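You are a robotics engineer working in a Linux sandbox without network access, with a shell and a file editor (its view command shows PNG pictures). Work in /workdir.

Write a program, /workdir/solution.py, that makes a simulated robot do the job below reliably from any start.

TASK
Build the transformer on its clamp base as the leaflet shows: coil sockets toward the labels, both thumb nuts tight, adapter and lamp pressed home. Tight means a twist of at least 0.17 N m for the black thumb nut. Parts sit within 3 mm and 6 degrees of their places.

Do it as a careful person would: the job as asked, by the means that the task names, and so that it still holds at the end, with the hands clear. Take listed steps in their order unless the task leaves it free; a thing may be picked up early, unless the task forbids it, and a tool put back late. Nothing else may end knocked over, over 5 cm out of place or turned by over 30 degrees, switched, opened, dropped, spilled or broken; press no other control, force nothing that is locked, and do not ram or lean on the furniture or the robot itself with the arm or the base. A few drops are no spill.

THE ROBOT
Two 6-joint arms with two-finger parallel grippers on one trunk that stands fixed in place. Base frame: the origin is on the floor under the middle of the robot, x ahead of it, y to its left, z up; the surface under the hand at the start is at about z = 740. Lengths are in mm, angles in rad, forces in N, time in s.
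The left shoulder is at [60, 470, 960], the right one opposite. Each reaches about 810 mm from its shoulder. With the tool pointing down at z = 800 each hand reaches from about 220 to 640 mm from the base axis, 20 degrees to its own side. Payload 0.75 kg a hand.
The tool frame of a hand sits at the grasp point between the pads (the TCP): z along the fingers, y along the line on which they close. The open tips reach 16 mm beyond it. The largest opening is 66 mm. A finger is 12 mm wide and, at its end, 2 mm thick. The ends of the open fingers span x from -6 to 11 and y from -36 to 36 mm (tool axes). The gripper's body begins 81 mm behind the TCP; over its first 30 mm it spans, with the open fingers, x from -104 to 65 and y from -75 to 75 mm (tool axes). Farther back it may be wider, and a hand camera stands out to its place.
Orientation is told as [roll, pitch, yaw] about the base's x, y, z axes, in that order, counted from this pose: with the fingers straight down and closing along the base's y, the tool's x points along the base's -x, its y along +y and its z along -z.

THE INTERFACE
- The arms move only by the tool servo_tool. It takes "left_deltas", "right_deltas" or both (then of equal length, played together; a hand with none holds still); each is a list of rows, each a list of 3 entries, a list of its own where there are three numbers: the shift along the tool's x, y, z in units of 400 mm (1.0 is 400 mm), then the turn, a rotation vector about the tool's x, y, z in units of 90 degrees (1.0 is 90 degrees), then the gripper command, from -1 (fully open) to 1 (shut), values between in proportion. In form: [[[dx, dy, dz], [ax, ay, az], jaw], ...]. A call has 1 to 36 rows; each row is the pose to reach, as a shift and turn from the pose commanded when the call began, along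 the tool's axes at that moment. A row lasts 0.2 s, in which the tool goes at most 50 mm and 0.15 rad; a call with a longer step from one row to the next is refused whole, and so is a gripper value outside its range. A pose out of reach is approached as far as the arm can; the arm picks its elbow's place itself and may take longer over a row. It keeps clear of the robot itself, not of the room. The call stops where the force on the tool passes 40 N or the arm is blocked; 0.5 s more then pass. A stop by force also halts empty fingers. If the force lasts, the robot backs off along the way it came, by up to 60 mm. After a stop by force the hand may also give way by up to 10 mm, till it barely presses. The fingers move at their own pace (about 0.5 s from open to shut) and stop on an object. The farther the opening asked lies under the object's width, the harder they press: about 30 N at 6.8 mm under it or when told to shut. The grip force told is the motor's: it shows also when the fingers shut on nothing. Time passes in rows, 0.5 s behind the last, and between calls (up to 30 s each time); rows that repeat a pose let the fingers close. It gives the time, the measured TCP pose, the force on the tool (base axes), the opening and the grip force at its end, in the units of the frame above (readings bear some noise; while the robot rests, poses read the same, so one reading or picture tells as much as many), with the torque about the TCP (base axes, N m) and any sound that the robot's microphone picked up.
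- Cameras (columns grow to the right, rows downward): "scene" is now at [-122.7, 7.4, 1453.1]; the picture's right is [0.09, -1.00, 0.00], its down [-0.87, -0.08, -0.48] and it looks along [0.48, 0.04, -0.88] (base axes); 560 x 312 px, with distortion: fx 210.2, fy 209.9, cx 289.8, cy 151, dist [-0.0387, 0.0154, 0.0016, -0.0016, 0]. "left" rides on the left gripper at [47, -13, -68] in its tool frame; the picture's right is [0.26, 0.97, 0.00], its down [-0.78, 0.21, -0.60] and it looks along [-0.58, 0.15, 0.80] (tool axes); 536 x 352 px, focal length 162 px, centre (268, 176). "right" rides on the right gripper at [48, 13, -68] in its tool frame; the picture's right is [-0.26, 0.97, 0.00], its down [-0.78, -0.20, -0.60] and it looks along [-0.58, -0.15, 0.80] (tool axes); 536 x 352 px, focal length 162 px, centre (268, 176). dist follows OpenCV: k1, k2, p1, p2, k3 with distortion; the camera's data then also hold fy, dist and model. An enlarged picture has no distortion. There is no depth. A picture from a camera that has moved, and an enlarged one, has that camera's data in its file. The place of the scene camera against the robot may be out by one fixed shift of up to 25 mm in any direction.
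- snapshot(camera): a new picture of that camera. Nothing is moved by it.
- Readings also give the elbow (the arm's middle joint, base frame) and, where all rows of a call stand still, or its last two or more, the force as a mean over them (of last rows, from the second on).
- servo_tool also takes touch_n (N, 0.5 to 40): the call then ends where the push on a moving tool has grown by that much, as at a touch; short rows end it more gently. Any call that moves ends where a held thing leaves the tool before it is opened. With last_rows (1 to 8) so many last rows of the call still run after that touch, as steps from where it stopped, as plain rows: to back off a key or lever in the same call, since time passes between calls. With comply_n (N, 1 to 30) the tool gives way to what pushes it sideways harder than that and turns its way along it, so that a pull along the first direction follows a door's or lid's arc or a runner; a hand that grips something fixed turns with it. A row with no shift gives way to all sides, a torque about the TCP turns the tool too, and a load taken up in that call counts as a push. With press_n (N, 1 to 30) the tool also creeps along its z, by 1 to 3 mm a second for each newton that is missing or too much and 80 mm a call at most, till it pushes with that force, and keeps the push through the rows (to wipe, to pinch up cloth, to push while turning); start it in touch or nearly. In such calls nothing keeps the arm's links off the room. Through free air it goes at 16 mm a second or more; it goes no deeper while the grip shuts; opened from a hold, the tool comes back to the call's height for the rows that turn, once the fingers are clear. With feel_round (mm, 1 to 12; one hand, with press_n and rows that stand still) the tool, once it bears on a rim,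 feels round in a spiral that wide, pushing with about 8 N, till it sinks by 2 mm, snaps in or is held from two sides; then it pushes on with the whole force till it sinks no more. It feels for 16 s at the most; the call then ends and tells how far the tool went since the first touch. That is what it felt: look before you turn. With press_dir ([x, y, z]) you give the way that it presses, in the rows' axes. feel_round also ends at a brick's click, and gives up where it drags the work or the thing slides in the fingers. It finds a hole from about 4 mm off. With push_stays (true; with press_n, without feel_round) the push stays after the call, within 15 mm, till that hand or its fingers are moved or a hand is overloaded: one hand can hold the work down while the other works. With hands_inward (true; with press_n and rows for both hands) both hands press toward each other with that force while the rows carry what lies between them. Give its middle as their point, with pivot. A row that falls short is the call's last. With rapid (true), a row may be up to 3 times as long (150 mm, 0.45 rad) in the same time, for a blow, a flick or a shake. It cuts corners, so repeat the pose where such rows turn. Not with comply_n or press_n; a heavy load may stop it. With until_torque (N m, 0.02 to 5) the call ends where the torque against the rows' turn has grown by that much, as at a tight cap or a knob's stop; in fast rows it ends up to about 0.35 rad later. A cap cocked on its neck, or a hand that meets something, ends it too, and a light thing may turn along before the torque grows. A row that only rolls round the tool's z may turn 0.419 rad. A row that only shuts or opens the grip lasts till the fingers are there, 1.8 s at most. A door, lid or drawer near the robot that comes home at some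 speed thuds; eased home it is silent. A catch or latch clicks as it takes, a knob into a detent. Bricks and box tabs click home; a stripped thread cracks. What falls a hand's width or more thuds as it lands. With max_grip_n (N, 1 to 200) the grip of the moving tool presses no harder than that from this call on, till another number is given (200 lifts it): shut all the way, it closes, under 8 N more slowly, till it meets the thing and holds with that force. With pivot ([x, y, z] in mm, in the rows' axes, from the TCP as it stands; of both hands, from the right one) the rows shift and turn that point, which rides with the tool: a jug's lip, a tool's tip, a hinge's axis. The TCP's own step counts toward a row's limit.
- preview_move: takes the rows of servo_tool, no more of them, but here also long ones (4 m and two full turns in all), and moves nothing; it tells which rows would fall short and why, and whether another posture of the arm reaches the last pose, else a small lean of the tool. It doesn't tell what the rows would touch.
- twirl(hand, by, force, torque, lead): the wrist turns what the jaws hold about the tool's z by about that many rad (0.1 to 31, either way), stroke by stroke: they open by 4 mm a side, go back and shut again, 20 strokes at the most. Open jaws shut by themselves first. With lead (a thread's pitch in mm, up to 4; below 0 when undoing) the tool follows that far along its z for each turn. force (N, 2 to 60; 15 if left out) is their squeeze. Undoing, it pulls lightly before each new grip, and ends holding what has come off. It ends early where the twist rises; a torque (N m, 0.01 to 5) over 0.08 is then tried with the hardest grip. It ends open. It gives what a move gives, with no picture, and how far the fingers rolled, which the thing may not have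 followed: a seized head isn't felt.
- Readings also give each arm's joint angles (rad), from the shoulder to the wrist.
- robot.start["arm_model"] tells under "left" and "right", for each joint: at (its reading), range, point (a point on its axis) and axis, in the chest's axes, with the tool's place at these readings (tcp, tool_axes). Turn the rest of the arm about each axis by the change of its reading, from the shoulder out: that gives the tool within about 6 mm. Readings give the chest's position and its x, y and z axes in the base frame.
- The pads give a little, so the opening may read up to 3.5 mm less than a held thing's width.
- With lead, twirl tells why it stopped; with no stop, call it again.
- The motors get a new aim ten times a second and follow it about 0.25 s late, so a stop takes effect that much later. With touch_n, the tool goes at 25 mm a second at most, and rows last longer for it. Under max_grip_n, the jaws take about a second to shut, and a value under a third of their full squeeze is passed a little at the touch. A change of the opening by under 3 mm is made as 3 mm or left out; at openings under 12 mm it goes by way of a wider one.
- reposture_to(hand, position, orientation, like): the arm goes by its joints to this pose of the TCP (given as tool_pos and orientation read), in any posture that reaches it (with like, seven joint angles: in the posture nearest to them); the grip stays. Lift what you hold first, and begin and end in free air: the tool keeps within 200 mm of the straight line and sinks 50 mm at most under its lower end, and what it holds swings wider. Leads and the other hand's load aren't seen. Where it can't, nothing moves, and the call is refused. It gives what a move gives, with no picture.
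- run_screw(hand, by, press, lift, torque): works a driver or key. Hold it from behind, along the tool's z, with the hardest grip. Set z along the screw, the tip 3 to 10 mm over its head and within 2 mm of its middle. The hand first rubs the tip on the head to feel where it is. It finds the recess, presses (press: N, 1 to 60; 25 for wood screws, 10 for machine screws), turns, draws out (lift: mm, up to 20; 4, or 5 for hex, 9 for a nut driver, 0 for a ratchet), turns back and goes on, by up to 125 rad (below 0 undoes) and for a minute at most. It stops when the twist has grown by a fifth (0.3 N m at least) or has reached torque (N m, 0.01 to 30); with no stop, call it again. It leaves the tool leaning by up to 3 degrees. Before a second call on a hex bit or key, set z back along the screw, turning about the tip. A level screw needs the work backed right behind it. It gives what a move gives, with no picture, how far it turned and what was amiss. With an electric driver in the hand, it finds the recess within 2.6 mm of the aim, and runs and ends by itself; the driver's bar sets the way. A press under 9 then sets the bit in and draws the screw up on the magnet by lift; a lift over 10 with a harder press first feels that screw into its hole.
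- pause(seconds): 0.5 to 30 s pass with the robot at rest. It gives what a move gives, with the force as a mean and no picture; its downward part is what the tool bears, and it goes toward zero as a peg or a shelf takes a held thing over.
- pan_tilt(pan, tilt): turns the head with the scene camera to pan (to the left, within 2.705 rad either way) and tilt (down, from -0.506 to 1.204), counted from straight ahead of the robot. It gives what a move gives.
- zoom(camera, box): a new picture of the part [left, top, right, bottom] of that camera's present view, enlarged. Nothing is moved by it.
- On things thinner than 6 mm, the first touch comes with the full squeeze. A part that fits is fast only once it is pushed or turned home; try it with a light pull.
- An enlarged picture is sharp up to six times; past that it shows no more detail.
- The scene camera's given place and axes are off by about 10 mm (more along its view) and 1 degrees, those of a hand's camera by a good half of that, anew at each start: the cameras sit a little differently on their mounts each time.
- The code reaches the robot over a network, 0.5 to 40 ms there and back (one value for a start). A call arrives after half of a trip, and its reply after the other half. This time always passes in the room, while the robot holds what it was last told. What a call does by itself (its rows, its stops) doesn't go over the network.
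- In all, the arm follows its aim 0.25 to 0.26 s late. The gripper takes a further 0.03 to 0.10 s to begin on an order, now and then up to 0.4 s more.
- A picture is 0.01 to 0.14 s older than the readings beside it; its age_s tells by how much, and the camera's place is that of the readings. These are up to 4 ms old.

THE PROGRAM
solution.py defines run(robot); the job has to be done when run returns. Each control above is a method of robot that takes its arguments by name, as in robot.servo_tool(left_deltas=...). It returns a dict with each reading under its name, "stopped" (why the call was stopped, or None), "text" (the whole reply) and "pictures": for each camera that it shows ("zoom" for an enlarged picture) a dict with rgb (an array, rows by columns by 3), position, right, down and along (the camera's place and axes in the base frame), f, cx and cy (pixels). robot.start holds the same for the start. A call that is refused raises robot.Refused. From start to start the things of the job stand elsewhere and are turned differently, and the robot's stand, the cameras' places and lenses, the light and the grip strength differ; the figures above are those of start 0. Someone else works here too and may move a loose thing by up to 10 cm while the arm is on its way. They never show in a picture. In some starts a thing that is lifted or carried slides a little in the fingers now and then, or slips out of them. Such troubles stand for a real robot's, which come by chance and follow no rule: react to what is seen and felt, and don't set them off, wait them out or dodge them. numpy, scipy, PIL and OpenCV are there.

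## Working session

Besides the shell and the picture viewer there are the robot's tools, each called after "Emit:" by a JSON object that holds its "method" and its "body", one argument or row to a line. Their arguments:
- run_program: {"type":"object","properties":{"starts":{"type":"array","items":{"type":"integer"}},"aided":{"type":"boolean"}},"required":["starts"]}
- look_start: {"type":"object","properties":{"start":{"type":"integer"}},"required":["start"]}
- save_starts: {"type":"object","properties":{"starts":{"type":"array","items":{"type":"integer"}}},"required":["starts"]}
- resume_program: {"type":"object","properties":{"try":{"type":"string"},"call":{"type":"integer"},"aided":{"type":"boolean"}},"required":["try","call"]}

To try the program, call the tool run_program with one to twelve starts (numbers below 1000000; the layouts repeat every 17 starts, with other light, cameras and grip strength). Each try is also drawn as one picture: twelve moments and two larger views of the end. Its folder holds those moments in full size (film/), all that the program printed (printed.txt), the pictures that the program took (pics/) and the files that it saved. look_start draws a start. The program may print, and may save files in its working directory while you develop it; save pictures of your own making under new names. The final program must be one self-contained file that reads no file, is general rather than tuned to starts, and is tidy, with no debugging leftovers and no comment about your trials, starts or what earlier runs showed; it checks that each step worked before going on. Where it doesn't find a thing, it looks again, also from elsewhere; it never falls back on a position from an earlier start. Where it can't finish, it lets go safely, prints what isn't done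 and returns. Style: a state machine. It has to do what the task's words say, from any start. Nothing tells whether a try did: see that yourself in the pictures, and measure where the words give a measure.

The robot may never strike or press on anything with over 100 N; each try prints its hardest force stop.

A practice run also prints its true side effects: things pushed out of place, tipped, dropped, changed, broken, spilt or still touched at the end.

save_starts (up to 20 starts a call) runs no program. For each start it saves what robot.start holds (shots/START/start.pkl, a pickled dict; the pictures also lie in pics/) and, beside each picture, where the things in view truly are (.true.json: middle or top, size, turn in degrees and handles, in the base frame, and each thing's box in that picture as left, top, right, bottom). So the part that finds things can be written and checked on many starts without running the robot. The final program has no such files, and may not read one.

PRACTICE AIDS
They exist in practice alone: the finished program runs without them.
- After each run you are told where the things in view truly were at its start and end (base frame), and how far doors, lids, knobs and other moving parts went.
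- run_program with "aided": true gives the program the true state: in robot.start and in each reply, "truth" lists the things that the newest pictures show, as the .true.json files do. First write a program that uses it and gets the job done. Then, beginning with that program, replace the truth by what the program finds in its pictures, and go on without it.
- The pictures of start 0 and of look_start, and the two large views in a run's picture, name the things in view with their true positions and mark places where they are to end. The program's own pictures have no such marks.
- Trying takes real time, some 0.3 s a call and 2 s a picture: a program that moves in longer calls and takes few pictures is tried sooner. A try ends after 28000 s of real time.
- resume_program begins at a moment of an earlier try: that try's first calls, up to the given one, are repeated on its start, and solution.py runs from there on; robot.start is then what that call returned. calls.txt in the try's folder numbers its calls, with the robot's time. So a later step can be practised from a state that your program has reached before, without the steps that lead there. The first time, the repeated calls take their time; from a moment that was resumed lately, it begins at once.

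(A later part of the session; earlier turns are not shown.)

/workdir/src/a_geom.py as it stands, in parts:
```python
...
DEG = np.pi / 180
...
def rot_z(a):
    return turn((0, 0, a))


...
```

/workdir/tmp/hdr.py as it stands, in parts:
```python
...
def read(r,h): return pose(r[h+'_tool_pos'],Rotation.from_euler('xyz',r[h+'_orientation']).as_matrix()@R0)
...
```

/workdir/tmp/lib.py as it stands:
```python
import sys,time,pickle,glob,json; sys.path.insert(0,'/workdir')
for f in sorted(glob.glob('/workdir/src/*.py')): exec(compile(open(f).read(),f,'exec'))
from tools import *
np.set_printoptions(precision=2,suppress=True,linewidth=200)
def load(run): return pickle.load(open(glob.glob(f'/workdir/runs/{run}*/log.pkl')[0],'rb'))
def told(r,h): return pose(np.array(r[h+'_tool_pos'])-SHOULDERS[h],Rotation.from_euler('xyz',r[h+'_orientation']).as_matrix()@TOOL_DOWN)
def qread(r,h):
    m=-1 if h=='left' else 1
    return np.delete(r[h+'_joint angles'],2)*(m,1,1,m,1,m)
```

Emit:
{"method": "run_program", "body": {
  "starts": [135,136,137,138,139,140,141,142,143,144,145,146],
  "aided": true
}}

```text
start 135: the program ran to its end; ended at 911 s after 827 calls; force stops 0; side effects: none; picture: runs/059_start135/film.png
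truly, at the start (base frame, mm): horseshoe core middle [524.0, 212.0, 784.0], turned 106.0 degrees; iron yoke middle [397.0, 241.0, 759.0], turned -172.0 degrees; clamp bar middle [572.0, 215.0, 764.0], turned -90.0 degrees; blue coil middle [448.0, -210.0, 771.0], turned -33.0 degrees; red coil middle [636.0, -240.0, 769.0], turned 127.0 degrees; black thumb nut middle [313.0, -326.0, 747.0], turned -161.0 degrees; black thumb nut middle [382.0, -238.0, 756.0], turned -93.0 degrees; coax adapter middle [552.0, -302.0, 754.0], turned 40.0 degrees; white lamp module middle [616.0, -316.0, 748.0], turned 75.0 degrees; clamp base middle [495.0, 20.0, 813.0], turned -90.0 degrees; transformer kit board middle [485.0, 20.0, 754.0], turned -90.0 degrees
truly, at the end (base frame, mm): horseshoe core middle [495.0, 20.0, 798.0], turned 90.0 degrees; iron yoke middle [497.0, 19.0, 843.0], turned -90.0 degrees; clamp bar middle [496.0, 19.0, 858.0], turned -90.0 degrees; blue coil middle [483.0, 55.0, 805.0], turned -90.0 degrees; red coil middle [483.0, -16.0, 805.0], turned -90.0 degrees; black thumb nut middle [495.0, -62.0, 871.0], turned 65.0 degrees; black thumb nut middle [495.0, 102.0, 871.0], turned 138.0 degrees; coax adapter middle [459.0, 55.0, 815.0], turned 90.0 degrees; white lamp module middle [458.0, -16.0, 817.0], turned 90.0 degrees; orange resistor module middle [578.0, 548.0, 767.0], turned -90.0 degrees; brown resistor module middle [579.0, 593.0, 767.0], turned -90.0 degrees; transistor module middle [579.0, 638.0, 767.0], turned -90.0 degrees
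The transformer is built.

start 136: the program ran to its end; ended at 960 s after 828 calls; force stops 0; side effects: none; picture: runs/059_start136/film.png
truly, at the start (base frame, mm): horseshoe core middle [450.0, 265.0, 784.0], turned -90.0 degrees; iron yoke middle [334.0, 255.0, 759.0], turned 29.0 degrees; clamp bar middle [522.0, 265.0, 764.0], turned -90.0 degrees; blue coil middle [432.0, -180.0, 771.0], turned -90.0 degrees; red coil middle [437.0, -98.0, 771.0], turned 81.0 degrees; black thumb nut middle [324.0, -232.0, 756.0], turned 83.0 degrees; black thumb nut middle [345.0, -170.0, 756.0], turned 90.0 degrees; coax adapter middle [478.0, -247.0, 755.0], turned -67.0 degrees; white lamp module middle [302.0, -26.0, 757.0], turned 141.0 degrees; clamp base middle [445.0, 70.0, 813.0], turned -90.0 degrees; transformer kit board middle [435.0, 70.0, 754.0], turned -90.0 degrees
truly, at the end (base frame, mm): horseshoe core middle [445.0, 69.0, 798.0], turned 90.0 degrees; iron yoke middle [447.0, 68.0, 843.0], turned -90.0 degrees; clamp bar middle [446.0, 69.0, 858.0], turned 90.0 degrees; blue coil middle [433.0, 105.0, 805.0], turned -91.0 degrees; red coil middle [433.0, 35.0, 805.0], turned -90.0 degrees; black thumb nut middle [445.0, -12.0, 871.0], turned -65.0 degrees; black thumb nut middle [445.0, 152.0, 871.0], turned 30.0 degrees; coax adapter middle [409.0, 105.0, 815.0], turned 89.0 degrees; white lamp module middle [408.0, 35.0, 817.0], turned 90.0 degrees; orange resistor module middle [528.0, 598.0, 767.0], turned -90.0 degrees; brown resistor module middle [529.0, 643.0, 767.0], turned -90.0 degrees; link module middle [579.0, 598.0, 767.0], turned -90.0 degrees; transistor module middle [529.0, 688.0, 767.0], turned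 -90.0 degrees
The transformer is built.

start 137: the program ran to its end; ended at 981 s after 921 calls; force stops 0; side effects: none; picture: runs/059_start137/film.png
truly, at the start (base frame, mm): horseshoe core middle [308.0, -1.0, 775.0], turned 85.0 degrees; iron yoke middle [640.0, 185.0, 750.0], turned -91.0 degrees; clamp bar middle [572.0, 215.0, 764.0], turned -90.0 degrees; blue coil middle [483.0, -230.0, 771.0], turned -90.0 degrees; red coil middle [355.0, -306.0, 769.0], turned -31.0 degrees; black thumb nut middle [488.0, -173.0, 756.0], turned -48.0 degrees; black thumb nut middle [395.0, -220.0, 756.0], turned 90.0 degrees; coax adapter middle [446.0, -328.0, 748.0], turned 158.0 degrees; white lamp module middle [644.0, -246.0, 748.0], turned -44.0 degrees; clamp base middle [495.0, 20.0, 813.0], turned -90.0 degrees; transformer kit board middle [485.0, 20.0, 754.0], turned -90.0 degrees
truly, at the end (base frame, mm): horseshoe core middle [494.0, 20.0, 798.0], turned 90.0 degrees; iron yoke middle [495.0, 21.0, 843.0], turned 91.0 degrees; clamp bar middle [495.0, 20.0, 858.0], turned -90.0 degrees; blue coil middle [482.0, 55.0, 805.0], turned -90.0 degrees; red coil middle [482.0, -15.0, 805.0], turned -89.0 degrees; black thumb nut middle [494.0, 102.0, 871.0], turned -106.0 degrees; black thumb nut middle [495.0, -62.0, 871.0], turned -33.0 degrees; coax adapter middle [457.0, 54.0, 815.0], turned 90.0 degrees; white lamp module middle [457.0, -16.0, 817.0], turned 91.0 degrees; orange resistor module middle [578.0, 548.0, 767.0], turned -90.0 degrees; brown resistor module middle [578.0, 593.0, 767.0], turned -90.0 degrees; transistor module middle [578.0, 638.0, 767.0], turned -90.0 degrees
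lamp: it does not go down
lamp: it does not go down
The transformer is built.

start 138: the program ran to its end; ended at 982 s after 937 calls; force stops 0; side effects: none; picture: runs/059_start138/film.png
truly, at the start (base frame, mm): horseshoe core middle [500.0, 215.0, 784.0], turned -90.0 degrees; iron yoke middle [323.0, 224.0, 750.0], turned -76.0 degrees; clamp bar middle [572.0, 215.0, 764.0], turned -90.0 degrees; blue coil middle [469.0, -227.0, 771.0], turned 136.0 degrees; red coil middle [635.0, -190.0, 768.0], turned 180.0 degrees; black thumb nut middle [353.0, -153.0, 756.0], turned 128.0 degrees; black thumb nut middle [384.0, -262.0, 756.0], turned -161.0 degrees; coax adapter middle [575.0, -241.0, 779.0], turned -90.0 degrees; white lamp module middle [647.0, -281.0, 748.0], turned -111.0 degrees; clamp base middle [495.0, 20.0, 813.0], turned -90.0 degrees; transformer kit board middle [485.0, 20.0, 754.0], turned -90.0 degrees
truly, at the end (base frame, mm): horseshoe core middle [495.0, 19.0, 798.0], turned -90.0 degrees; iron yoke middle [496.0, 18.0, 843.0], turned 90.0 degrees; clamp bar middle [495.0, 20.0, 858.0], turned -90.0 degrees; blue coil middle [482.0, 53.0, 805.0], turned -90.0 degrees; red coil middle [482.0, -16.0, 805.0], turned -90.0 degrees; black thumb nut middle [495.0, 101.0, 871.0], turned 46.0 degrees; black thumb nut middle [495.0, -63.0, 871.0], turned -58.0 degrees; coax adapter middle [458.0, 53.0, 815.0], turned -90.0 degrees; white lamp module middle [458.0, -16.0, 817.0], turned 90.0 degrees; orange resistor module middle [578.0, 548.0, 767.0], turned -90.0 degrees; brown resistor module middle [579.0, 593.0, 767.0], turned -90.0 degrees; transistor module middle [579.0, 638.0, 767.0], turned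 -90.0 degrees
core: it comes down on the rim
yoke: it is not where it was
The transformer is built.

start 139: the program ran to its end; ended at 862 s after 769 calls; force stops 0; side effects: none; picture: runs/059_start139/film.png
truly, at the start (base frame, mm): horseshoe core middle [613.0, -40.0, 750.0], turned -87.0 degrees; iron yoke middle [408.0, 176.0, 759.0], turned 161.0 degrees; clamp bar middle [522.0, 165.0, 764.0], turned -90.0 degrees; blue coil middle [432.0, -280.0, 771.0], turned -90.0 degrees; red coil middle [655.0, -188.0, 762.0], turned -157.0 degrees; black thumb nut middle [272.0, -159.0, 747.0], turned 11.0 degrees; black thumb nut middle [345.0, -270.0, 756.0], turned 90.0 degrees; coax adapter middle [370.0, -336.0, 757.0], turned -126.0 degrees; white lamp module middle [559.0, -206.0, 757.0], turned 77.0 degrees; clamp base middle [445.0, -30.0, 813.0], turned -90.0 degrees; transformer kit board middle [435.0, -30.0, 754.0], turned -90.0 degrees; transformer leaflet middle [752.0, 125.0, 873.0], turned -86.0 degrees
truly, at the end (base frame, mm): horseshoe core middle [445.0, -30.0, 798.0], turned -90.0 degrees; iron yoke middle [446.0, -30.0, 843.0], turned -90.0 degrees; clamp bar middle [445.0, -30.0, 858.0], turned -90.0 degrees; blue coil middle [432.0, 5.0, 805.0], turned -89.0 degrees; red coil middle [432.0, -66.0, 805.0], turned -90.0 degrees; black thumb nut middle [445.0, -112.0, 871.0], turned 40.0 degrees; black thumb nut middle [445.0, 52.0, 871.0], turned -68.0 degrees; coax adapter middle [408.0, 4.0, 815.0], turned 91.0 degrees; white lamp module middle [408.0, -66.0, 817.0], turned 90.0 degrees; orange resistor module middle [528.0, 498.0, 767.0], turned -90.0 degrees; brown resistor module middle [529.0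, 543.0, 767.0], turned -90.0 degrees; transistor module middle [529.0, 588.0, 767.0], turned -90.0 degrees; link module middle [579.0, 498.0, 767.0], turned -90.0 degrees; link module middle [580.0, 543.0, 767.0], turned -90.0 degrees; orange resistor module middle [580.0, 588.0, 767.0], turned -90.0 degrees
The transformer is built.

start 140: the program ran to its end; ended at 1054 s after 953 calls; force stops 0; side effects: none; picture: runs/059_start140/film.png
truly, at the start (base frame, mm): horseshoe core middle [617.0, 148.0, 750.0], turned 93.0 degrees; iron yoke middle [412.0, 285.0, 759.0], turned -108.0 degrees; clamp bar middle [522.0, 265.0, 764.0], turned -90.0 degrees; blue coil middle [432.0, -180.0, 771.0], turned -90.0 degrees; red coil middle [432.0, -95.0, 771.0], turned -90.0 degrees; black thumb nut middle [636.0, -120.0, 747.0], turned -30.0 degrees; black thumb nut middle [345.0, -170.0, 756.0], turned 90.0 degrees; coax adapter middle [461.0, -257.0, 753.0], turned -151.0 degrees; white lamp module middle [608.0, -199.0, 748.0], turned 150.0 degrees; clamp base middle [445.0, 70.0, 813.0], turned -90.0 degrees; transformer kit board middle [435.0, 70.0, 754.0], turned -90.0 degrees
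truly, at the end (base frame, mm): horseshoe core middle [445.0, 70.0, 798.0], turned 90.0 degrees; iron yoke middle [445.0, 69.0, 843.0], turned -90.0 degrees; clamp bar middle [444.0, 70.0, 858.0], turned -90.0 degrees; blue coil middle [432.0, 106.0, 805.0], turned -91.0 degrees; red coil middle [432.0, 34.0, 805.0], turned -90.0 degrees; black thumb nut middle [445.0, 152.0, 871.0], turned 171.0 degrees; black thumb nut middle [445.0, -12.0, 871.0], turned -56.0 degrees; coax adapter middle [408.0, 106.0, 815.0], turned 89.0 degrees; white lamp module middle [408.0, 34.0, 817.0], turned 90.0 degrees; orange resistor module middle [528.0, 598.0, 767.0], turned -90.0 degrees; brown resistor module middle [529.0, 643.0, 767.0], turned -90.0 degrees; link module middle [579.0, 598.0, 767.0], turned -90.0 degrees; transistor module middle [529.0, 688.0, 767.0], turned -90.0 degrees; link module middle [580.0, 643.0, 767.0], turned -90.0 degrees
The transformer is built.

start 141: the program ran to its end; ended at 877 s after 767 calls; force stops 0; side effects: none; picture: runs/059_start141/film.png
truly, at the start (base frame, mm): horseshoe core middle [400.0, 315.0, 784.0], turned -90.0 degrees; iron yoke middle [275.0, 347.0, 759.0], turned 105.0 degrees; clamp bar middle [472.0, 315.0, 764.0], turned -90.0 degrees; blue coil middle [382.0, -130.0, 771.0], turned -90.0 degrees; red coil middle [382.0, -45.0, 771.0], turned -90.0 degrees; black thumb nut middle [504.0, -50.0, 756.0], turned 75.0 degrees; black thumb nut middle [295.0, -120.0, 756.0], turned 90.0 degrees; coax adapter middle [398.0, -233.0, 748.0], turned 82.0 degrees; white lamp module middle [450.0, -51.0, 757.0], turned -47.0 degrees; clamp base middle [395.0, 120.0, 813.0], turned -90.0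 degrees; transformer kit board middle [385.0, 120.0, 754.0], turned -90.0 degrees; blue cloth middle [714.0, -175.0, 763.0], its own corners [[737.0, -133.0, 741.0], [785.0, -245.0, 746.0], [607.0, -210.0, 741.0], [656.0, -51.0, 747.0]], 20% lying open
truly, at the end (base frame, mm): horseshoe core middle [395.0, 119.0, 798.0], turned 90.0 degrees; iron yoke middle [396.0, 119.0, 843.0], turned 90.0 degrees; clamp bar middle [395.0, 120.0, 858.0], turned -90.0 degrees; blue coil middle [382.0, 155.0, 805.0], turned -91.0 degrees; red coil middle [382.0, 84.0, 805.0], turned -90.0 degrees; black thumb nut middle [395.0, 202.0, 871.0], turned 75.0 degrees; black thumb nut middle [395.0, 38.0, 871.0], turned -134.0 degrees; coax adapter middle [358.0, 156.0, 815.0], turned 89.0 degrees; white lamp module middle [358.0, 83.0, 817.0], turned 90.0 degrees; orange resistor module middle [478.0, 648.0, 767.0], turned -90.0 degrees; brown resistor module middle [479.0, 693.0, 767.0], turned -90.0 degrees; link module middle [529.0, 648.0, 767.0], turned -90.0 degrees; link module middle [530.0, 693.0, 767.0], turned -90.0 degrees; transistor module middle [479.0, 738.0, 767.0], turned -90.0 degrees
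The transformer is built.

start 142: the program ran to its end; ended at 955 s after 829 calls; force stops 0; side effects: none; picture: runs/059_start142/film.png
truly, at the start (base frame, mm): horseshoe core middle [431.0, 292.0, 784.0], turned 91.0 degrees; iron yoke middle [326.0, 249.0, 759.0], turned 22.0 degrees; clamp bar middle [522.0, 265.0, 764.0], turned -90.0 degrees; blue coil middle [432.0, -180.0, 771.0], turned -90.0 degrees; red coil middle [480.0, -94.0, 771.0], turned 178.0 degrees; black thumb nut middle [298.0, -296.0, 747.0], turned 159.0 degrees; black thumb nut middle [335.0, -213.0, 756.0], turned 73.0 degrees; coax adapter middle [509.0, -234.0, 757.0], turned 88.0 degrees; white lamp module middle [593.0, -123.0, 748.0], turned -164.0 degrees; clamp base middle [445.0, 70.0, 813.0], turned -90.0 degrees; transformer kit board middle [435.0, 70.0, 754.0], turned -90.0 degrees
truly, at the end (base frame, mm): horseshoe core middle [445.0, 70.0, 798.0], turned -90.0 degrees; iron yoke middle [446.0, 70.0, 843.0], turned 90.0 degrees; clamp bar middle [445.0, 71.0, 858.0], turned 90.0 degrees; blue coil middle [433.0, 106.0, 805.0], turned -91.0 degrees; red coil middle [433.0, 35.0, 805.0], turned -89.0 degrees; black thumb nut middle [446.0, -12.0, 871.0], turned -7.0 degrees; black thumb nut middle [445.0, 152.0, 871.0], turned 91.0 degrees; coax adapter middle [409.0, 106.0, 815.0], turned 89.0 degrees; white lamp module middle [409.0, 34.0, 817.0], turned 91.0 degrees; orange resistor module middle [528.0, 598.0, 767.0], turned -90.0 degrees; brown resistor module middle [529.0, 643.0, 767.0], turned -90.0 degrees; link module middle [579.0, 598.0, 767.0], turned -90.0 degrees; transistor module middle [529.0, 688.0, 767.0], turned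 -90.0 degrees; link module middle [580.0, 643.0, 767.0], turned -90.0 degrees
The transformer is built.

start 143: the program ran to its end; ended at 970 s after 852 calls; force stops 0; side effects: none; picture: runs/059_start143/film.png
truly, at the start (base frame, mm): horseshoe core middle [324.0, 245.0, 784.0], turned -14.0 degrees; iron yoke middle [273.0, 64.0, 750.0], turned 95.0 degrees; clamp bar middle [522.0, 265.0, 764.0], turned -90.0 degrees; blue coil middle [441.0, -156.0, 771.0], turned 86.0 degrees; red coil middle [432.0, -95.0, 771.0], turned -90.0 degrees; black thumb nut middle [569.0, -143.0, 756.0], turned 105.0 degrees; black thumb nut middle [345.0, -170.0, 756.0], turned 90.0 degrees; coax adapter middle [475.0, -288.0, 748.0], turned 170.0 degrees; white lamp module middle [602.0, -246.0, 748.0], turned 177.0 degrees; clamp base middle [445.0, 70.0, 813.0], turned -90.0 degrees; transformer kit board middle [435.0, 70.0, 754.0], turned -90.0 degrees; transformer leaflet middle [715.0, 203.0, 873.0], turned -83.0 degrees
truly, at the end (base frame, mm): horseshoe core middle [445.0, 70.0, 798.0], turned -90.0 degrees; iron yoke middle [446.0, 69.0, 843.0], turned -90.0 degrees; clamp bar middle [446.0, 69.0, 858.0], turned 90.0 degrees; blue coil middle [433.0, 105.0, 805.0], turned -90.0 degrees; red coil middle [433.0, 34.0, 805.0], turned -90.0 degrees; black thumb nut middle [445.0, 152.0, 871.0], turned 139.0 degrees; black thumb nut middle [445.0, -12.0, 871.0], turned -99.0 degrees; coax adapter middle [409.0, 106.0, 815.0], turned 90.0 degrees; white lamp module middle [408.0, 34.0, 817.0], turned 90.0 degrees; orange resistor module middle [528.0, 598.0, 767.0], turned -90.0 degrees; brown resistor module middle [529.0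, 643.0, 767.0], turned -90.0 degrees; link module middle [579.0, 598.0, 767.0], turned -90.0 degrees; transistor module middle [529.0, 688.0, 767.0], turned -90.0 degrees; link module middle [580.0, 643.0, 767.0], turned -90.0 degrees
blue coil: the right arm was stopped: stopped in row 5 (right hand): the held thing left the tool; the commanded pose is now the measured one
The transformer is built.

start 144: the program ran to its end; ended at 1001 s after 844 calls; force stops 0; side effects: none; picture: runs/059_start144/film.png
truly, at the start (base frame, mm): horseshoe core middle [452.0, 256.0, 784.0], turned 8.0 degrees; iron yoke middle [301.0, 202.0, 759.0], turned -106.0 degrees; clamp bar middle [522.0, 265.0, 764.0], turned -90.0 degrees; blue coil middle [412.0, -173.0, 771.0], turned 105.0 degrees; red coil middle [433.0, -95.0, 771.0], turned -90.0 degrees; black thumb nut middle [567.0, -92.0, 756.0], turned -164.0 degrees; black thumb nut middle [345.0, -170.0, 756.0], turned 90.0 degrees; coax adapter middle [461.0, -276.0, 748.0], turned -95.0 degrees; white lamp module middle [578.0, 51.0, 755.0], turned 2.0 degrees; clamp base middle [445.0, 70.0, 813.0], turned -90.0 degrees; transformer kit board middle [435.0, 70.0, 754.0], turned -90.0 degrees
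truly, at the end (base frame, mm): horseshoe core middle [445.0, 70.0, 798.0], turned 90.0 degrees; iron yoke middle [446.0, 70.0, 843.0], turned 90.0 degrees; clamp bar middle [444.0, 70.0, 858.0], turned 90.0 degrees; blue coil middle [432.0, 106.0, 805.0], turned -90.0 degrees; red coil middle [432.0, 34.0, 805.0], turned -90.0 degrees; black thumb nut middle [445.0, 152.0, 871.0], turned -116.0 degrees; black thumb nut middle [445.0, -12.0, 871.0], turned -57.0 degrees; coax adapter middle [408.0, 106.0, 815.0], turned 90.0 degrees; white lamp module middle [408.0, 34.0, 817.0], turned 90.0 degrees; orange resistor module middle [528.0, 598.0, 767.0], turned -90.0 degrees; brown resistor module middle [528.0, 643.0, 767.0], turned -90.0 degrees; link module middle [579.0, 598.0, 767.0], turned -90.0 degrees; transistor module middle [528.0, 688.0, 767.0], turned -90.0 degrees; link module middle [579.0, 643.0, 767.0], turned -90.0 degrees
The transformer is built.

start 145: the program ran to its end; ended at 952 s after 847 calls; force stops 0; side effects: none; picture: runs/059_start145/film.png
truly, at the start (base frame, mm): horseshoe core middle [450.0, 265.0, 784.0], turned -90.0 degrees; iron yoke middle [333.0, 288.0, 759.0], turned -32.0 degrees; clamp bar middle [522.0, 265.0, 764.0], turned -90.0 degrees; blue coil middle [432.0, -180.0, 771.0], turned -90.0 degrees; red coil middle [608.0, -130.0, 767.0], turned -79.0 degrees; black thumb nut middle [507.0, -92.0, 756.0], turned 82.0 degrees; black thumb nut middle [345.0, -170.0, 756.0], turned 90.0 degrees; coax adapter middle [533.0, -255.0, 751.0], turned -178.0 degrees; white lamp module middle [301.0, -214.0, 757.0], turned -65.0 degrees; clamp base middle [445.0, 70.0, 813.0], turned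 -90.0 degrees; transformer kit board middle [435.0, 70.0, 754.0], turned -90.0 degrees
truly, at the end (base frame, mm): horseshoe core middle [445.0, 69.0, 798.0], turned 90.0 degrees; iron yoke middle [445.0, 69.0, 843.0], turned 91.0 degrees; clamp bar middle [445.0, 69.0, 858.0], turned -90.0 degrees; blue coil middle [432.0, 105.0, 805.0], turned -90.0 degrees; red coil middle [432.0, 33.0, 805.0], turned -88.0 degrees; black thumb nut middle [445.0, 152.0, 871.0], turned -155.0 degrees; black thumb nut middle [445.0, -12.0, 871.0], turned -89.0 degrees; coax adapter middle [408.0, 105.0, 815.0], turned 90.0 degrees; white lamp module middle [408.0, 32.0, 817.0], turned 92.0 degrees; orange resistor module middle [528.0, 598.0, 767.0], turned -90.0 degrees; brown resistor module middle [529.0, 643.0, 767.0], turned -90.0 degrees; link module middle [579.0, 598.0, 767.0], turned -90.0 degrees; transistor module middle [529.0, 688.0, 767.0], turned -90.0 degrees; link module middle [580.0, 643.0, 767.0], turned -90.0 degrees
thumb nut: it is not where it was
The transformer is built.

start 146: the program ran to its end; ended at 995 s after 920 calls; force stops 0; side effects: none; picture: runs/059_start146/film.png
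truly, at the start (base frame, mm): horseshoe core middle [634.0, 253.0, 775.0], turned 89.0 degrees; iron yoke middle [490.0, 316.0, 759.0], turned 33.0 degrees; clamp bar middle [572.0, 315.0, 764.0], turned -90.0 degrees; blue coil middle [476.0, -127.0, 771.0], turned 2.0 degrees; red coil middle [482.0, -45.0, 771.0], turned -90.0 degrees; black thumb nut middle [365.0, -62.0, 756.0], turned 45.0 degrees; black thumb nut middle [407.0, -110.0, 756.0], turned -18.0 degrees; coax adapter middle [490.0, -188.0, 757.0], turned 165.0 degrees; white lamp module middle [633.0, -94.0, 754.0], turned -20.0 degrees; clamp base middle [495.0, 120.0, 813.0], turned -90.0 degrees; transformer kit board middle [485.0, 120.0, 754.0], turned -90.0 degrees
truly, at the end (base frame, mm): horseshoe core middle [494.0, 121.0, 798.0], turned 89.0 degrees; iron yoke middle [494.0, 120.0, 843.0], turned -91.0 degrees; clamp bar middle [494.0, 121.0, 858.0], turned -91.0 degrees; blue coil middle [482.0, 157.0, 805.0], turned -92.0 degrees; red coil middle [481.0, 87.0, 805.0], turned -91.0 degrees; black thumb nut middle [495.0, 203.0, 871.0], turned 36.0 degrees; black thumb nut middle [493.0, 39.0, 871.0], turned -178.0 degrees; coax adapter middle [457.0, 158.0, 815.0], turned 88.0 degrees; white lamp module middle [456.0, 87.0, 817.0], turned 89.0 degrees
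lamp: the hand does not get to it
The transformer is built.
```

```bash
cd /workdir; cp solution.py keep/solution_059dev.py; rm -rf keep/src_059; cp -r src keep/src_059; cat tmp/t71.py; python tmp/t71.py 059; python tmp/t71.py 057
```

```text
exec(open('/workdir/tmp/lib2.py').read())
import sys,re
for d in sorted(sum([glob.glob(f'/workdir/runs/{p}*') for p in sys.argv[1:]],[])):
    run=os.path.basename(d); log=load(run); T={}
    tr=open(d+'/trace.txt').read()
    ev=[(int(m.group(1)),m.group(2)) for m in re.finditer(r'\[(\d+) \d+s\] (bar (?:left|right) at|thumb nut (?:left|right) at|adapter (?:left|right) at|lamp (?:left|right) at)',tr)]
    marks={}
    for c,n in ev: marks.setdefault(n.split()[0],c)
    marks['end']=len(log)-1
    hist={}
    for i,l in enumerate(log):
        for t in l[2].get('truth') or []: T[t['name']]=t
        for k,c in marks.items():
            if c==i:
                b=T['clamp base']; R=rot_z(b['yaw']*DEG)
                hist[k]=((np.array(T['iron yoke']['centre'])-b['centre'])@R)[:2].round(0)+0.0
    print(run,' '.join(f'{k[:3]} {v[0]:.0f},{v[1]:.0f}' for k,v in hist.items()))
059_start135 bar 1,1 thu 1,1 ada 1,1 lam 1,1 end 1,2
059_start136 bar 1,0 thu 1,0 ada 2,1 lam 1,1 end 2,2
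059_start137 bar 0,0 thu 0,0 ada 0,0 lam 0,-1 end -1,1
059_start138 bar 1,1 thu 1,1 ada 2,1 lam 1,-1 end 1,1
059_start139 bar 0,0 thu 0,0 ada -1,0 lam -1,0 end 0,1
059_start140 bar 0,-1 thu 0,-1 ada 0,-1 lam 0,-2 end 1,0
059_start141 bar -1,1 thu -1,1 ada 0,1 lam 0,0 end 1,1
059_start142 bar 0,0 thu 0,0 ada 0,-1 lam 0,-1 end 0,1
059_start143 bar 1,0 thu 1,0 ada 1,1 lam 1,1 end 1,1
059_start144 bar 0,0 thu 0,0 ada 0,0 lam 0,-1 end 0,1
059_start145 bar 1,0 thu 1,0 ada 1,-1 lam 1,-2 end 1,0
059_start146 bar 1,0 thu 1,0 ada 1,0 lam 1,-2 end 1,0
057_start117 bar 1,-1 thu 1,-1 ada 2,-1 lam 1,-2 end 1,0
057_start123 bar 0,1 thu 0,1 ada 0,1 lam 0,2 end 0,2
057_start125 bar 0,0 thu 0,0 ada 0,-1 lam 0,-1 end 0,1
057_start126 bar 0,0 thu 0,0 ada 0,0 lam -1,0 end -1,1
057_start127 bar -1,-1 thu -1,-1 ada -1,-1 lam -1,0 end -1,0
057_start128 bar 0,0 thu 0,0 ada 1,-1 lam 1,-2 end 0,0
057_start129 bar 0,0 thu 0,0 ada 0,0 lam 0,0 end 0,1
057_start130 bar 0,1 thu 0,1 ada 0,1 lam 1,1 end 0,1
057_start131 bar 1,-1 thu 1,0 ada 1,0 end 1,0
057_start132 bar 1,0 thu 1,0 ada 0,-1 lam 0,0 end 0,0
057_start133 bar 0,-1 thu 0,-1 ada 0,-1 lam 0,-1 end 0,-1
057_start134 bar 0,-1 thu 0,-1 ada 0,-1 lam 0,-3 end 0,-1
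```

```bash
cd /workdir && cat > tmp/t83.py <<'EOF'
exec(open('/workdir/tmp/lib2.py').read())
import sys,re
rows={}
for d in sorted(sum([glob.glob(f'/workdir/runs/{p}*') for p in sys.argv[1:]],[])):
    run=os.path.basename(d); log=load(run); T={}
    tr=open(d+'/trace.txt').read()
    if 'settled' not in tr: continue
    ev=[(int(m.group(1)),m.group(2)) for m in re.finditer(r'\[(\d+) \d+s\] (bar (?:left|right) at|thumb nut (?:left|right) at|adapter (?:left|right) at|lamp (?:left|right) at|== settle)',tr)]
    marks={}
    for c,n in ev: marks.setdefault(n.split()[0],c)
    marks['end']=len(log)-1
    for i,l in enumerate(log):
        for t in l[2].get('truth') or []: T[t['name']]=t
        for k,c in marks.items():
            if c==i:
                b=T['clamp base']; R=rot_z(b['yaw']*DEG)
                rows.setdefault(k,[]).append(np.r_[[((np.array(T[n]['centre'])-b['centre'])@R)[:2] for n in ('iron yoke','horseshoe core','clamp bar','blue coil','red coil')]].ravel())
np.set_printoptions(precision=2,suppress=True,linewidth=200)
for k,v in rows.items():
    v=np.array(v); print(k[:5].ljust(6),len(v),v.mean(0),'sd',v.std(0)[:6])
print(T['iron yoke'])
EOF
python tmp/t83.py 056 057 059
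```

```text
bar    34 [   0.41   -0.      0.29    0.12 -195.     77.    -34.74  -12.21   35.12  -12.15] sd [0.6  0.59 0.46 0.32 0.   0.  ]
thumb  34 [  0.44  -0.     0.35   0.18   0.38   0.29 -34.76 -12.15  35.12 -12.15] sd [0.65 0.59 0.48 0.38 0.59 0.57]
adapt  34 [  0.53  -0.06   0.23   0.18   0.29   0.12 -34.87 -12.15  35.31 -12.23] sd [0.81 0.8  0.6  0.51 0.62 0.63]
lamp   34 [  0.41  -0.41   0.21  -0.24   0.29   0.15 -35.22 -12.8   35.16 -12.49] sd [0.69 1.21 0.47 0.64 0.71 0.6 ]
==     34 [  0.41  -0.06   0.18  -0.29   0.24   0.12 -35.22 -12.83  35.63 -12.88] sd [0.69 1.26 0.38 0.46 0.64 0.58]
end    34 [  0.41   0.62   0.24  -0.     0.26   0.12 -35.22 -12.65  35.63 -12.61] sd [0.69 0.77 0.42 0.   0.66 0.58]
{'name': 'iron yoke', 'centre': [494.0, 120.0, 843.0], 'size': [90.0, 20.0, 20.0], 'yaw': -91.0, 'tilt': 0, 'foot_top_z': [833.0, 853.0]}
```

```bash
cd /workdir && grep -v "  fit " runs/059_start137/trace.txt | awk '/lamp (left|right) at/{f=1} f' | grep -v "^.*== \|  off \[" | cut -c1-150 | head -60
```

```text
[716 778s] lamp right at [ 649.1 -242.7  748.5   85.1  -34.6  -34.7] grasp [  0.   12.1   6.6  80.2  80.2 -61.5] rest False
[724 789s]    locate right lamp False 1.51 [ 650.3 -243.1  748.5   85.3  -34.2  -34.1] 0.67
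[733 798s]   width 32.8 34 33.1
[735 800s]   in hand [-0.4 -0.1  0.5  0.1  0.6 -0.3]
[738 807s]   off seat [-0.4 -0.1 31.  -0.1 -0.2 -0.2] F [-5.4, -11.8, 5.3] T[ 0. -2. 30.] y180 t0
[741 809s]   off seat [-0.1  0.7 25.1  0.   0.2 -0.2] F [1.0, 3.5, 3.7] T[ 0. -0. 24.] y180 t1
[744 811s]   off seat [ 0.7 -1.4 18.4 -2.2 -0.1 -0.2] F [-0.4, -2.6, 3.2] T[ 1. -2. 17.] y181 t0
[747 813s]   off seat [-1.4  0.  18.7 -0.2  0.1  0.1] F [-2.9, -7.3, 4.5] T[-1.  0. 18.] y181 t3
[750 815s]   off seat [-0.2  0.4 13.4 -0.8  0.  -0.3] F [-7.8, -12.8, 10.7] T[ 0.  0. 12.] y181 t3
[753 817s]   off seat [-0.3 -0.2 19.1 -0.2 -0.1 -0.1] F [5.8, 10.0, -9.3] T[ 0.  0. 18.] y181 t4
[756 819s]   off seat [ 0.5  0.6 17.   0.7 -0.1 -0. ] F [-0.9, -0.3, 2.7] T[ 1.  2. 16.] y181 t4
[759 821s]   off seat [-0.   0.9 13.9 -0.6  0.1 -0.3] F [-9.0, -14.8, 10.9] T[ 0.  0. 13.] y181 t3
[762 823s]   off seat [-0.6  1.4 18.9 -1.2 -0.   0. ] F [5.2, 14.6, -8.7] T[ 0.  2. 18.] y181 t4
[765 825s]   off seat [ 0.1  1.7 16.5 -0.5  0.1 -0.1] F [-5.3, -12.9, 5.2] T[ 0.  2. 16.] y181 t5
[768 827s]   off seat [-1.9  0.9 14.7  0.5 -0.2  0.3] F [-7.1, -13.0, 8.7] T[-2.  0. 14.] y181 t6
[771 829s]   off seat [-0.5 -0.6 18.4 -0.1  0.  -0.2] F [6.8, 14.4, -10.0] T[ 0. -0. 18.] y181 t5
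[774 830s]   off seat [ 0.4 -1.4 16.5  0.1  0.  -0.1] F [0.5, 2.4, 2.3] T[ 1. -2. 15.] y181 t5
[777 833s]   off seat [-0.6 -1.6 12.2  0.5 -0.2 -0.1] F [-6.6, -14.5, 7.5] T[-1. -2. 11.] y181 t5
[780 834s]   off seat [-0.7 -1.5 12.1  0.7 -0.2 -0.1] F [-10.9, -18.1, 12.1] T[-1. -2. 11.] y181 t6
[780 834s] SETBACK lamp it does not go down
[787 839s]   off seat [-0.3 -0.7 30.6  0.7 -0.2  0.2] F [4.7, 12.7, -10.0] T[ 0. -0. 30.] y181 t6
[790 841s]   off seat [-0.4  0.1 24.9 -0.6  0.2 -0.2] F [-7.0, -12.7, 4.6] T[-1.  0. 24.] y181 t5
[793 842s]   off seat [-0.7 -0.2 20.3 -0.1  0.1 -0.1] F [-2.5, -8.0, 4.9] T[-1.  0. 19.] y181 t5
[796 844s]   off seat [ 0.2 -0.  17.2  0.3 -0.1  0.2] F [2.2, 3.0, 2.7] T[ 0.  0. 16.] y182 t6
[799 846s]   off seat [ 0.3  0.3 14.3  0.7  0.   0. ] F [-11.9, -15.7, 10.9] T[ 0.  0. 13.] y181 t6
[802 848s]   off seat [-0.3  0.3 19.4  0.2  0.  -0.1] F [5.7, 13.6, -9.5] T[-1.  0. 19.] y181 t5
[805 850s]   off seat [ 0.5  0.1 15.  -0.3  0.   0.1] F [-0.1, 2.4, 2.9] T[ 0.  0. 14.] y182 t5
[808 852s]   off seat [-0.7  0.1 13.8  0.4 -0.1 -0.2] F [-5.8, -13.1, 8.0] T[-1. -0. 13.] y181 t5
[811 854s]   off seat [ 0.3  1.3 19.9  0.4 -0.  -0.3] F [5.3, 10.6, -9.5] T[ 0.  2. 19.] y181 t5
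[814 855s]   off seat [ 0.1  1.4 16.  -0.1 -0.   0.1] F [-0.7, -1.6, 3.7] T[ 0.  2. 14.] y182 t5
[817 857s]   off seat [-0.3  2.7 14.9  0.2  0.  -0.2] F [-6.0, -12.2, 9.0] T[-1.  2. 14.] y181 t5
[820 859s]   off seat [ 0.3 -1.6 19.8  0.9 -0.1 -0.3] F [6.8, 13.6, -9.6] T[ 0. -2. 19.] y182 t5
[823 861s]   off seat [ 0.5 -1.9 17.3 -0.6 -0.2 -0.2] F [1.5, 5.6, -7.5] T[ 0. -2. 17.] y181 t4
[826 863s]   off seat [-0.5 -1.6 12.2  0.2  0.   0.2] F [-5.4, -11.9, 7.1] T[-1. -2. 11.] y182 t5
[829 865s]   off seat [-0.5 -1.5 12.3  0.6  0.   0. ] F [-9.8, -16.1, 11.8] T[-1. -2. 11.] y182 t6
[829 865s] SETBACK lamp it does not go down
[841 880s] lamp right at [ 404.4 -215.1  757.5  -86.1   31.   -31.1] grasp [  0.   -9.4   4.5 -74.8  74.8  65.6] rest [ 375.     1.7  757.5    0.  -12
[853 892s]   width 32.8 34 33.5
[855 894s]   in hand [-0.2 -0.2  0.2 -0.1  0.4 -0.4]
[863 906s] lamp right at [ 374.5    2.1  757.5   -0.3 -127.1  127.2] grasp [   0.   -10.7    8.7 -105.7 -105.7  -35.9] rest False
[876 923s]   width 32.9 34 33.4
[878 925s]   in hand [-0.2 -0.2 -0.2 -0.1  0.  -0. ]
[881 931s]   off seat [-0.1  2.5 28.6 -1.1 -0.  -0.6] F [2.1, 2.8, 4.5] T[ 0.  4. 27.] y179 t1
[884 933s]   off seat [ 0.2  0.8 23.4 -0.  -0.2 -0.4] F [10.6, 17.1, -4.2] T[ 0.  2. 23.] y180 t0
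[887 934s]   off seat [-0.2 -0.3 19.9  0.2  0.1 -0.2] F [2.8, 3.2, 5.5] T[ 0.  0. 19.] y180 t0
[890 936s]   off seat [ 0.9  0.5 14.9 -0.2 -0.3  0.3] F [-2.9, -3.4, 2.2] T[ 0.  2. 14.] y181 t0
[893 938s]   off seat [ 0.1  0.6 11.2  0.2  0.  -0.1] F [0.4, 1.2, 5.9] T[-1.  0. 11.] y180 t1
[896 940s]   off seat [-0.4  0.4  9.8  0.5  0.1 -0.1] F [0.6, 0.7, 7.9] T[-1.  0.  9.] y180 t1
[898 942s]   push 10 [1.4, 3.5, 13.5] None T[0. 0. 4.] y180 t0
[900 942s]   off seat [ 0.2  0.6  4.7  0.  -0.   0.1] F [1.4, 3.5, 13.5] T[0. 0. 4.] y180 t0
[902 945s]   push 16 [4.5, 6.6, 19.1] None T[0. 0. 4.] y180 t1
[904 945s]   off seat [ 0.3  0.7  3.7 -0.1  0.1  0. ] F [4.5, 6.6, 19.1] T[0. 0. 3.] y180 t1
[906 947s]   push 22 [6.6, 9.5, 21.1] snap T[ 1. -0. -2.] y181 t2
[909 950s]   released [ 1.  -0.6 -0.4  0.3 -0.5  0.3] T[ 1. -0. -1.] y181 t1
[913 959s]   check lamp 0.74 [ 0.9 -0.9  0.2  2.5 -0.1  0.3] T[ 1. -0. -1.] y181 t1
[919 975s]   settled [-3.9, 4.2, 4.7]
```

```bash
cd /workdir && grep -v "  fit " runs/059_start138/trace.txt | awk '/core (left|right) at/{f=1} /blue coil (left|right) at/{f=0} f' | grep -v "^.*== \|  off \[" | cut -c1-150 | head -60; grep -v "  fit " runs/059_start146/trace.txt | grep -B12 -A12 "does not get to" | cut -c1-150
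```

```text
[40 60s] core left at [498.1 209.2 784.   -0.    0.   90. ] grasp [ 35.    9.8  25.5  95.8 -95.8  47.3] rest False
[50 70s]    locate left core False 1.17 [499.2 210.7 784.    0.1   0.1  90. ] 0.55
[60 81s]   width 19.8 20 32.3
[62 83s]   in hand [-1.3  0.1 -1.  -0.1  0.   0.2]
[65 88s]   off seat [ 0.8  0.8 34.1 -0.2  0.8 -0.5] F [1.7, -2.5, -1.5] T[ 1.  1. 34.] y0 t1
[68 89s]   off seat [-0.   0.1 27.3  0.   0.1 -0.3] F [1.8, -2.5, -0.1] T[ 0.  0. 27.] y0 t0
[71 90s]   off seat [-0.4  0.6 23.   0.1  0.3  0.1] F [-8.2, 13.4, -2.6] T[ 0.  1. 23.] y0 t1
[74 91s]   off seat [ 1.1  0.4 21.7  0.1 -0.1 -0. ] F [1.9, -2.1, -1.7] T[ 1.  0. 22.] y0 t0
[77 93s]   off seat [ 0.4  0.4 16.6  0.4 -0.3 -0.1] F [-0.7, -1.3, 3.1] T[ 1.  0. 17.] y0 t0
[80 95s]   off seat [-0.4  2.3 23.   0.6  1.6  1.3] F [-7.5, 15.3, -2.2] T[ 0.  2. 24.] y2 t2
[83 96s]   off seat [-0.1  1.5 20.7  0.5  1.3  1. ] F [0.7, -2.5, -1.2] T[ 0.  1. 21.] y1 t2
[86 98s]   off seat [ 0.3  1.1 16.2 -0.3 -0.3  0.5] F [-1.0, -2.2, 5.2] T[ 1.  1. 17.] y0 t1
[89 100s]   off seat [ 0.8  1.3 16.8 -0.3 -0.1  0.1] F [-9.0, 15.0, 4.1] T[ 1.  1. 18.] y0 t0
[92 101s]   off seat [-0.5  3.3 21.8  0.4  1.9  1.5] F [-7.9, 13.6, -1.1] T[ 0.  3. 22.] y2 t2
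[95 103s]   off seat [ 0.1  3.2 20.3  0.6  1.4  1.8] F [2.8, -4.4, -0.7] T[ 1.  3. 21.] y2 t2
[98 105s]   off seat [ 1.2  5.3 18.5  1.2  0.   0.3] F [2.6, -8.9, 3.7] T[ 2.  5. 19.] y0 t1
[101 106s]   off seat [-1.3  1.1 21.9  0.6  2.3  2.1] F [-7.3, 13.9, -1.9] T[-1.  1. 23.] y2 t3
[104 108s]   off seat [-0.8  1.1 20.6  0.9  1.7  2. ] F [1.6, -4.2, -0.3] T[ 0.  1. 21.] y2 t2
[107 109s]   off seat [ 1.4  3.5 18.2  1.6  0.   1. ] F [2.5, -8.3, 4.1] T[ 2.  3. 19.] y1 t2
[110 111s]   off seat [ 1.2  2.6 21.7  0.9  1.8  2. ] F [-7.9, 14.5, -2.1] T[ 1.  3. 22.] y2 t2
[113 112s]   off seat [ 1.1  2.3 20.6  1.   1.8  2. ] F [1.3, -1.7, -0.3] T[ 2.  2. 21.] y2 t3
[116 114s]   off seat [ 1.9  3.3 18.3  1.5  0.1  1.6] F [1.7, -8.0, 3.8] T[ 2.  3. 19.] y2 t2
[119 116s]   off seat [-2.9  2.8 21.5  1.   2.6  2.8] F [-7.6, 14.4, -1.6] T[-3.  3. 22.] y3 t3
[122 118s]   off seat [-2.5  2.7 20.4  1.2  2.   2.8] F [0.4, -3.0, 0.3] T[-2.  3. 21.] y3 t3
[125 119s]   off seat [-1.2  5.  18.6  1.7  0.1  2.3] F [2.4, -7.6, 3.2] T[-1.  5. 19.] y2 t2
[128 121s]   off seat [-1.3  1.2 21.2  1.3  2.9  2.8] F [-8.4, 13.8, -2.2] T[-1.  1. 22.] y3 t4
[131 122s]   off seat [-0.4  0.8 20.8  1.4  2.4  3.1] F [1.7, -1.2, -0.5] T[ 0.  1. 21.] y3 t3
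[134 124s]   off seat [-0.3  2.6 18.1  2.   0.4  2.4] F [2.4, -7.2, 3.3] T[ 0.  2. 19.] y2 t2
[137 126s]   off seat [-1.3  5.2 21.4  1.1  2.3  2.4] F [-5.2, 9.7, -1.9] T[-1.  5. 22.] y3 t3
[140 128s]   off seat [-1.6  5.4 20.7  1.3  1.9  2.7] F [1.7, -3.4, -0.2] T[-1.  5. 21.] y3 t3
[143 129s]   off seat [ 1.   7.3 18.2  1.6  0.1  1.8] F [3.4, -6.3, 3.5] T[ 1.  7. 19.] y2 t2
[143 129s] SETBACK core it comes down on the rim
[150 133s]   off seat [-1.7  4.2 31.9  1.5  4.   4.9] F [-4.5, 8.8, -6.9] T[-1.  4. 33.] y5 t5
[153 135s]   off seat [-0.9  4.9 29.4  1.4  3.2  4.5] F [3.9, -7.6, -4.7] T[-1.  5. 30.] y5 t4
[156 137s]   off seat [-2.   3.4 21.1  1.5  2.5  3.6] F [5.6, -9.3, -5.7] T[-2.  3. 22.] y4 t3
[159 138s]   off seat [-0.9  3.2 19.9  1.4  2.1  3.3] F [1.6, -3.6, -4.5] T[-1.  3. 21.] y4 t3
[162 140s]   off seat [ 0.2  4.8 19.1  1.8  0.6  2.6] F [5.1, -11.3, -2.4] T[ 1.  5. 20.] y3 t2
[165 142s]   off seat [ 0.1  5.8 28.1  1.8  2.3  3.6] F [-4.2, 11.2, -5.1] T[ 0.  6. 29.] y4 t3
[168 144s]   off seat [-0.3  3.  20.7  1.1  2.1  2.8] F [4.8, -8.0, -5.8] T[ 0.  3. 22.] y3 t3
[171 146s]   off seat [ 1.1  4.8 18.9  1.5  0.3  2.3] F [5.2, -10.7, -2.4] T[ 2.  5. 20.] y2 t2
[174 147s]   off seat [-1.   5.6 24.9  1.4  2.4  3.1] F [-5.5, 9.9, -6.9] T[-1.  6. 26.] y3 t3
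[177 149s]   off seat [-0.9  5.  21.8  1.3  2.1  2.6] F [3.7, -7.6, -6.0] T[-1.  5. 23.] y3 t3
[180 151s]   off seat [ 1.1  5.5 18.5  1.3 -0.1  2.2] F [5.6, -11.0, -2.8] T[ 2.  5. 19.] y2 t2
[183 152s]   off seat [-1.5  2.3 22.8  1.3  2.4  3.1] F [-3.9, 9.0, -6.6] T[-1.  2. 24.] y3 t3
[186 154s]   off seat [-0.9  1.4 20.2  1.3  2.1  2.7] F [4.8, -8.8, -5.8] T[-1.  1. 21.] y3 t3
[189 156s]   off seat [ 0.9  3.3 18.6  1.4  0.1  2.3] F [4.6, -9.3, -3.0] T[ 1.  3. 19.] y2 t2
[192 157s]   off seat [-0.8  2.5 21.8  0.9  2.2  2.5] F [-3.9, 8.5, -7.5] T[ 0.  2. 23.] y3 t3
[195 159s]   off seat [ 0.   1.7 20.4  0.7  2.   2.1] F [3.5, -8.3, -7.0] T[ 0.  2. 21.] y2 t3
[198 160s]   off seat [ 2.3  3.3 18.4  1.1 -0.1  1.3] F [3.2, -5.8, -2.4] T[ 3.  3. 19.] y2 t1
[201 162s]   off seat [-2.5  3.3 22.8  1.4  2.2  2.5] F [-2.2, 6.6, -6.5] T[-2.  3. 24.] y3 t3
[204 163s]   off seat [-2.1  2.6 21.8  1.2  2.   2.5] F [4.5, -6.9, -6.3] T[-2.  3. 23.] y3 t3
[207 165s]   off seat [ 1.2  3.7 18.4  1.3 -0.1  1.3] F [4.7, -11.2, -2.9] T[ 2.  4. 19.] y1 t2
[210 167s]   off seat [ 0.1  1.7 25.9  1.6  2.1  2.6] F [-5.0, 10.0, -6.0] T[ 0.  2. 27.] y3 t3
[213 168s]   off seat [-0.3  0.3 21.7  1.1  1.8  2.1] F [4.5, -8.3, -5.6] T[ 0.  0. 22.] y2 t3
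[216 170s]   off seat [ 0.7 -0.4 16.   0.5  0.8  0.8] F [3.6, -7.8, -2.8] T[ 1.  0. 17.] y1 t1
[219 171s]   off seat [ 0.1 -0.5 11.6  0.3  0.3  0.2] F [5.4, -7.8, -6.6] T[ 1.  0. 12.] y0 t1
[222 173s]   off seat [-0.1 -0.6 -0.4  0.4  0.2 -0.1] F [0.5, -1.3, 1.0] T[0. 0. 1.] y0 t1
[225 176s]   released [-0.3 -0.5 -0.3 -0.1 -0.1 -0.1] T[0. 0. 0.] y0 t0
[229 185s]   check core 0.66 [ 0.  -1.  -1.  -0.4  0.1  0.2] T[0. 0. 0.] y0 t0
[799 856s] == abandon (1593)
[803 867s] == search (1615)
[813 872s]    locate scene lamp False 1.3 [337.  -35.6 753.5  86.6   2.9  27.9] 0.66
[813 872s] == check (1627)
[813 872s] == choose (1627)
[813 872s] lamp right at [338.9 -36.3 754.2  85.8   4.4  31.4] grasp [  0.    9.4   4.5  74.8  74.8 -65.6] rest [401.7 -25.3 757.5  64.3 -76.6 -76.6]
[813 872s] == approach (1628)
[820 880s]    locate right lamp False 1.39 [338.5 -37.1 754.3  84.2   5.2  30. ] 0.59
[820 880s] == grasp (1638)
[824 883s]   off [ -0.5   4.3 -18.6   0.    0.3   0.2]
[826 884s]   off [  0.6   5.6 -16.1   0.    0.1   0. ]
[828 886s]   off [  4.1   8.5 -12.9   5.8  -5.8   0.1]
[829 887s] SETBACK lamp the hand does not get to it
[829 887s] == recover (1653)
[830 889s] == search (1655)
[840 894s] == check (1666)
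[840 894s] == choose (1666)
[840 894s] lamp right at [339.7 -32.  754.2  85.8   3.3  30.4] grasp [  0.   10.2  -1.9  74.8 -74.8  65.6] rest [401.5 -55.9 757.5  52.4 -90.7 -90.7]
[840 894s] == approach (1667)
[843 901s] == grasp (1677)
[847 904s]   off [  1.4  -5.  -18.7  -0.4  -0.1   0. ]
[849 906s]   off [ -0.2  -2.8 -14.3  -0.4   0.2   0.1]
[851 907s]   off [-0.6 -0.7  0.2  0.2  0.2  0.1]
[852 908s]   width 32.9 34 33.0
[854 910s]   in hand [-1.  -0.3  0.1 -0.7  1.  -0.5]
```

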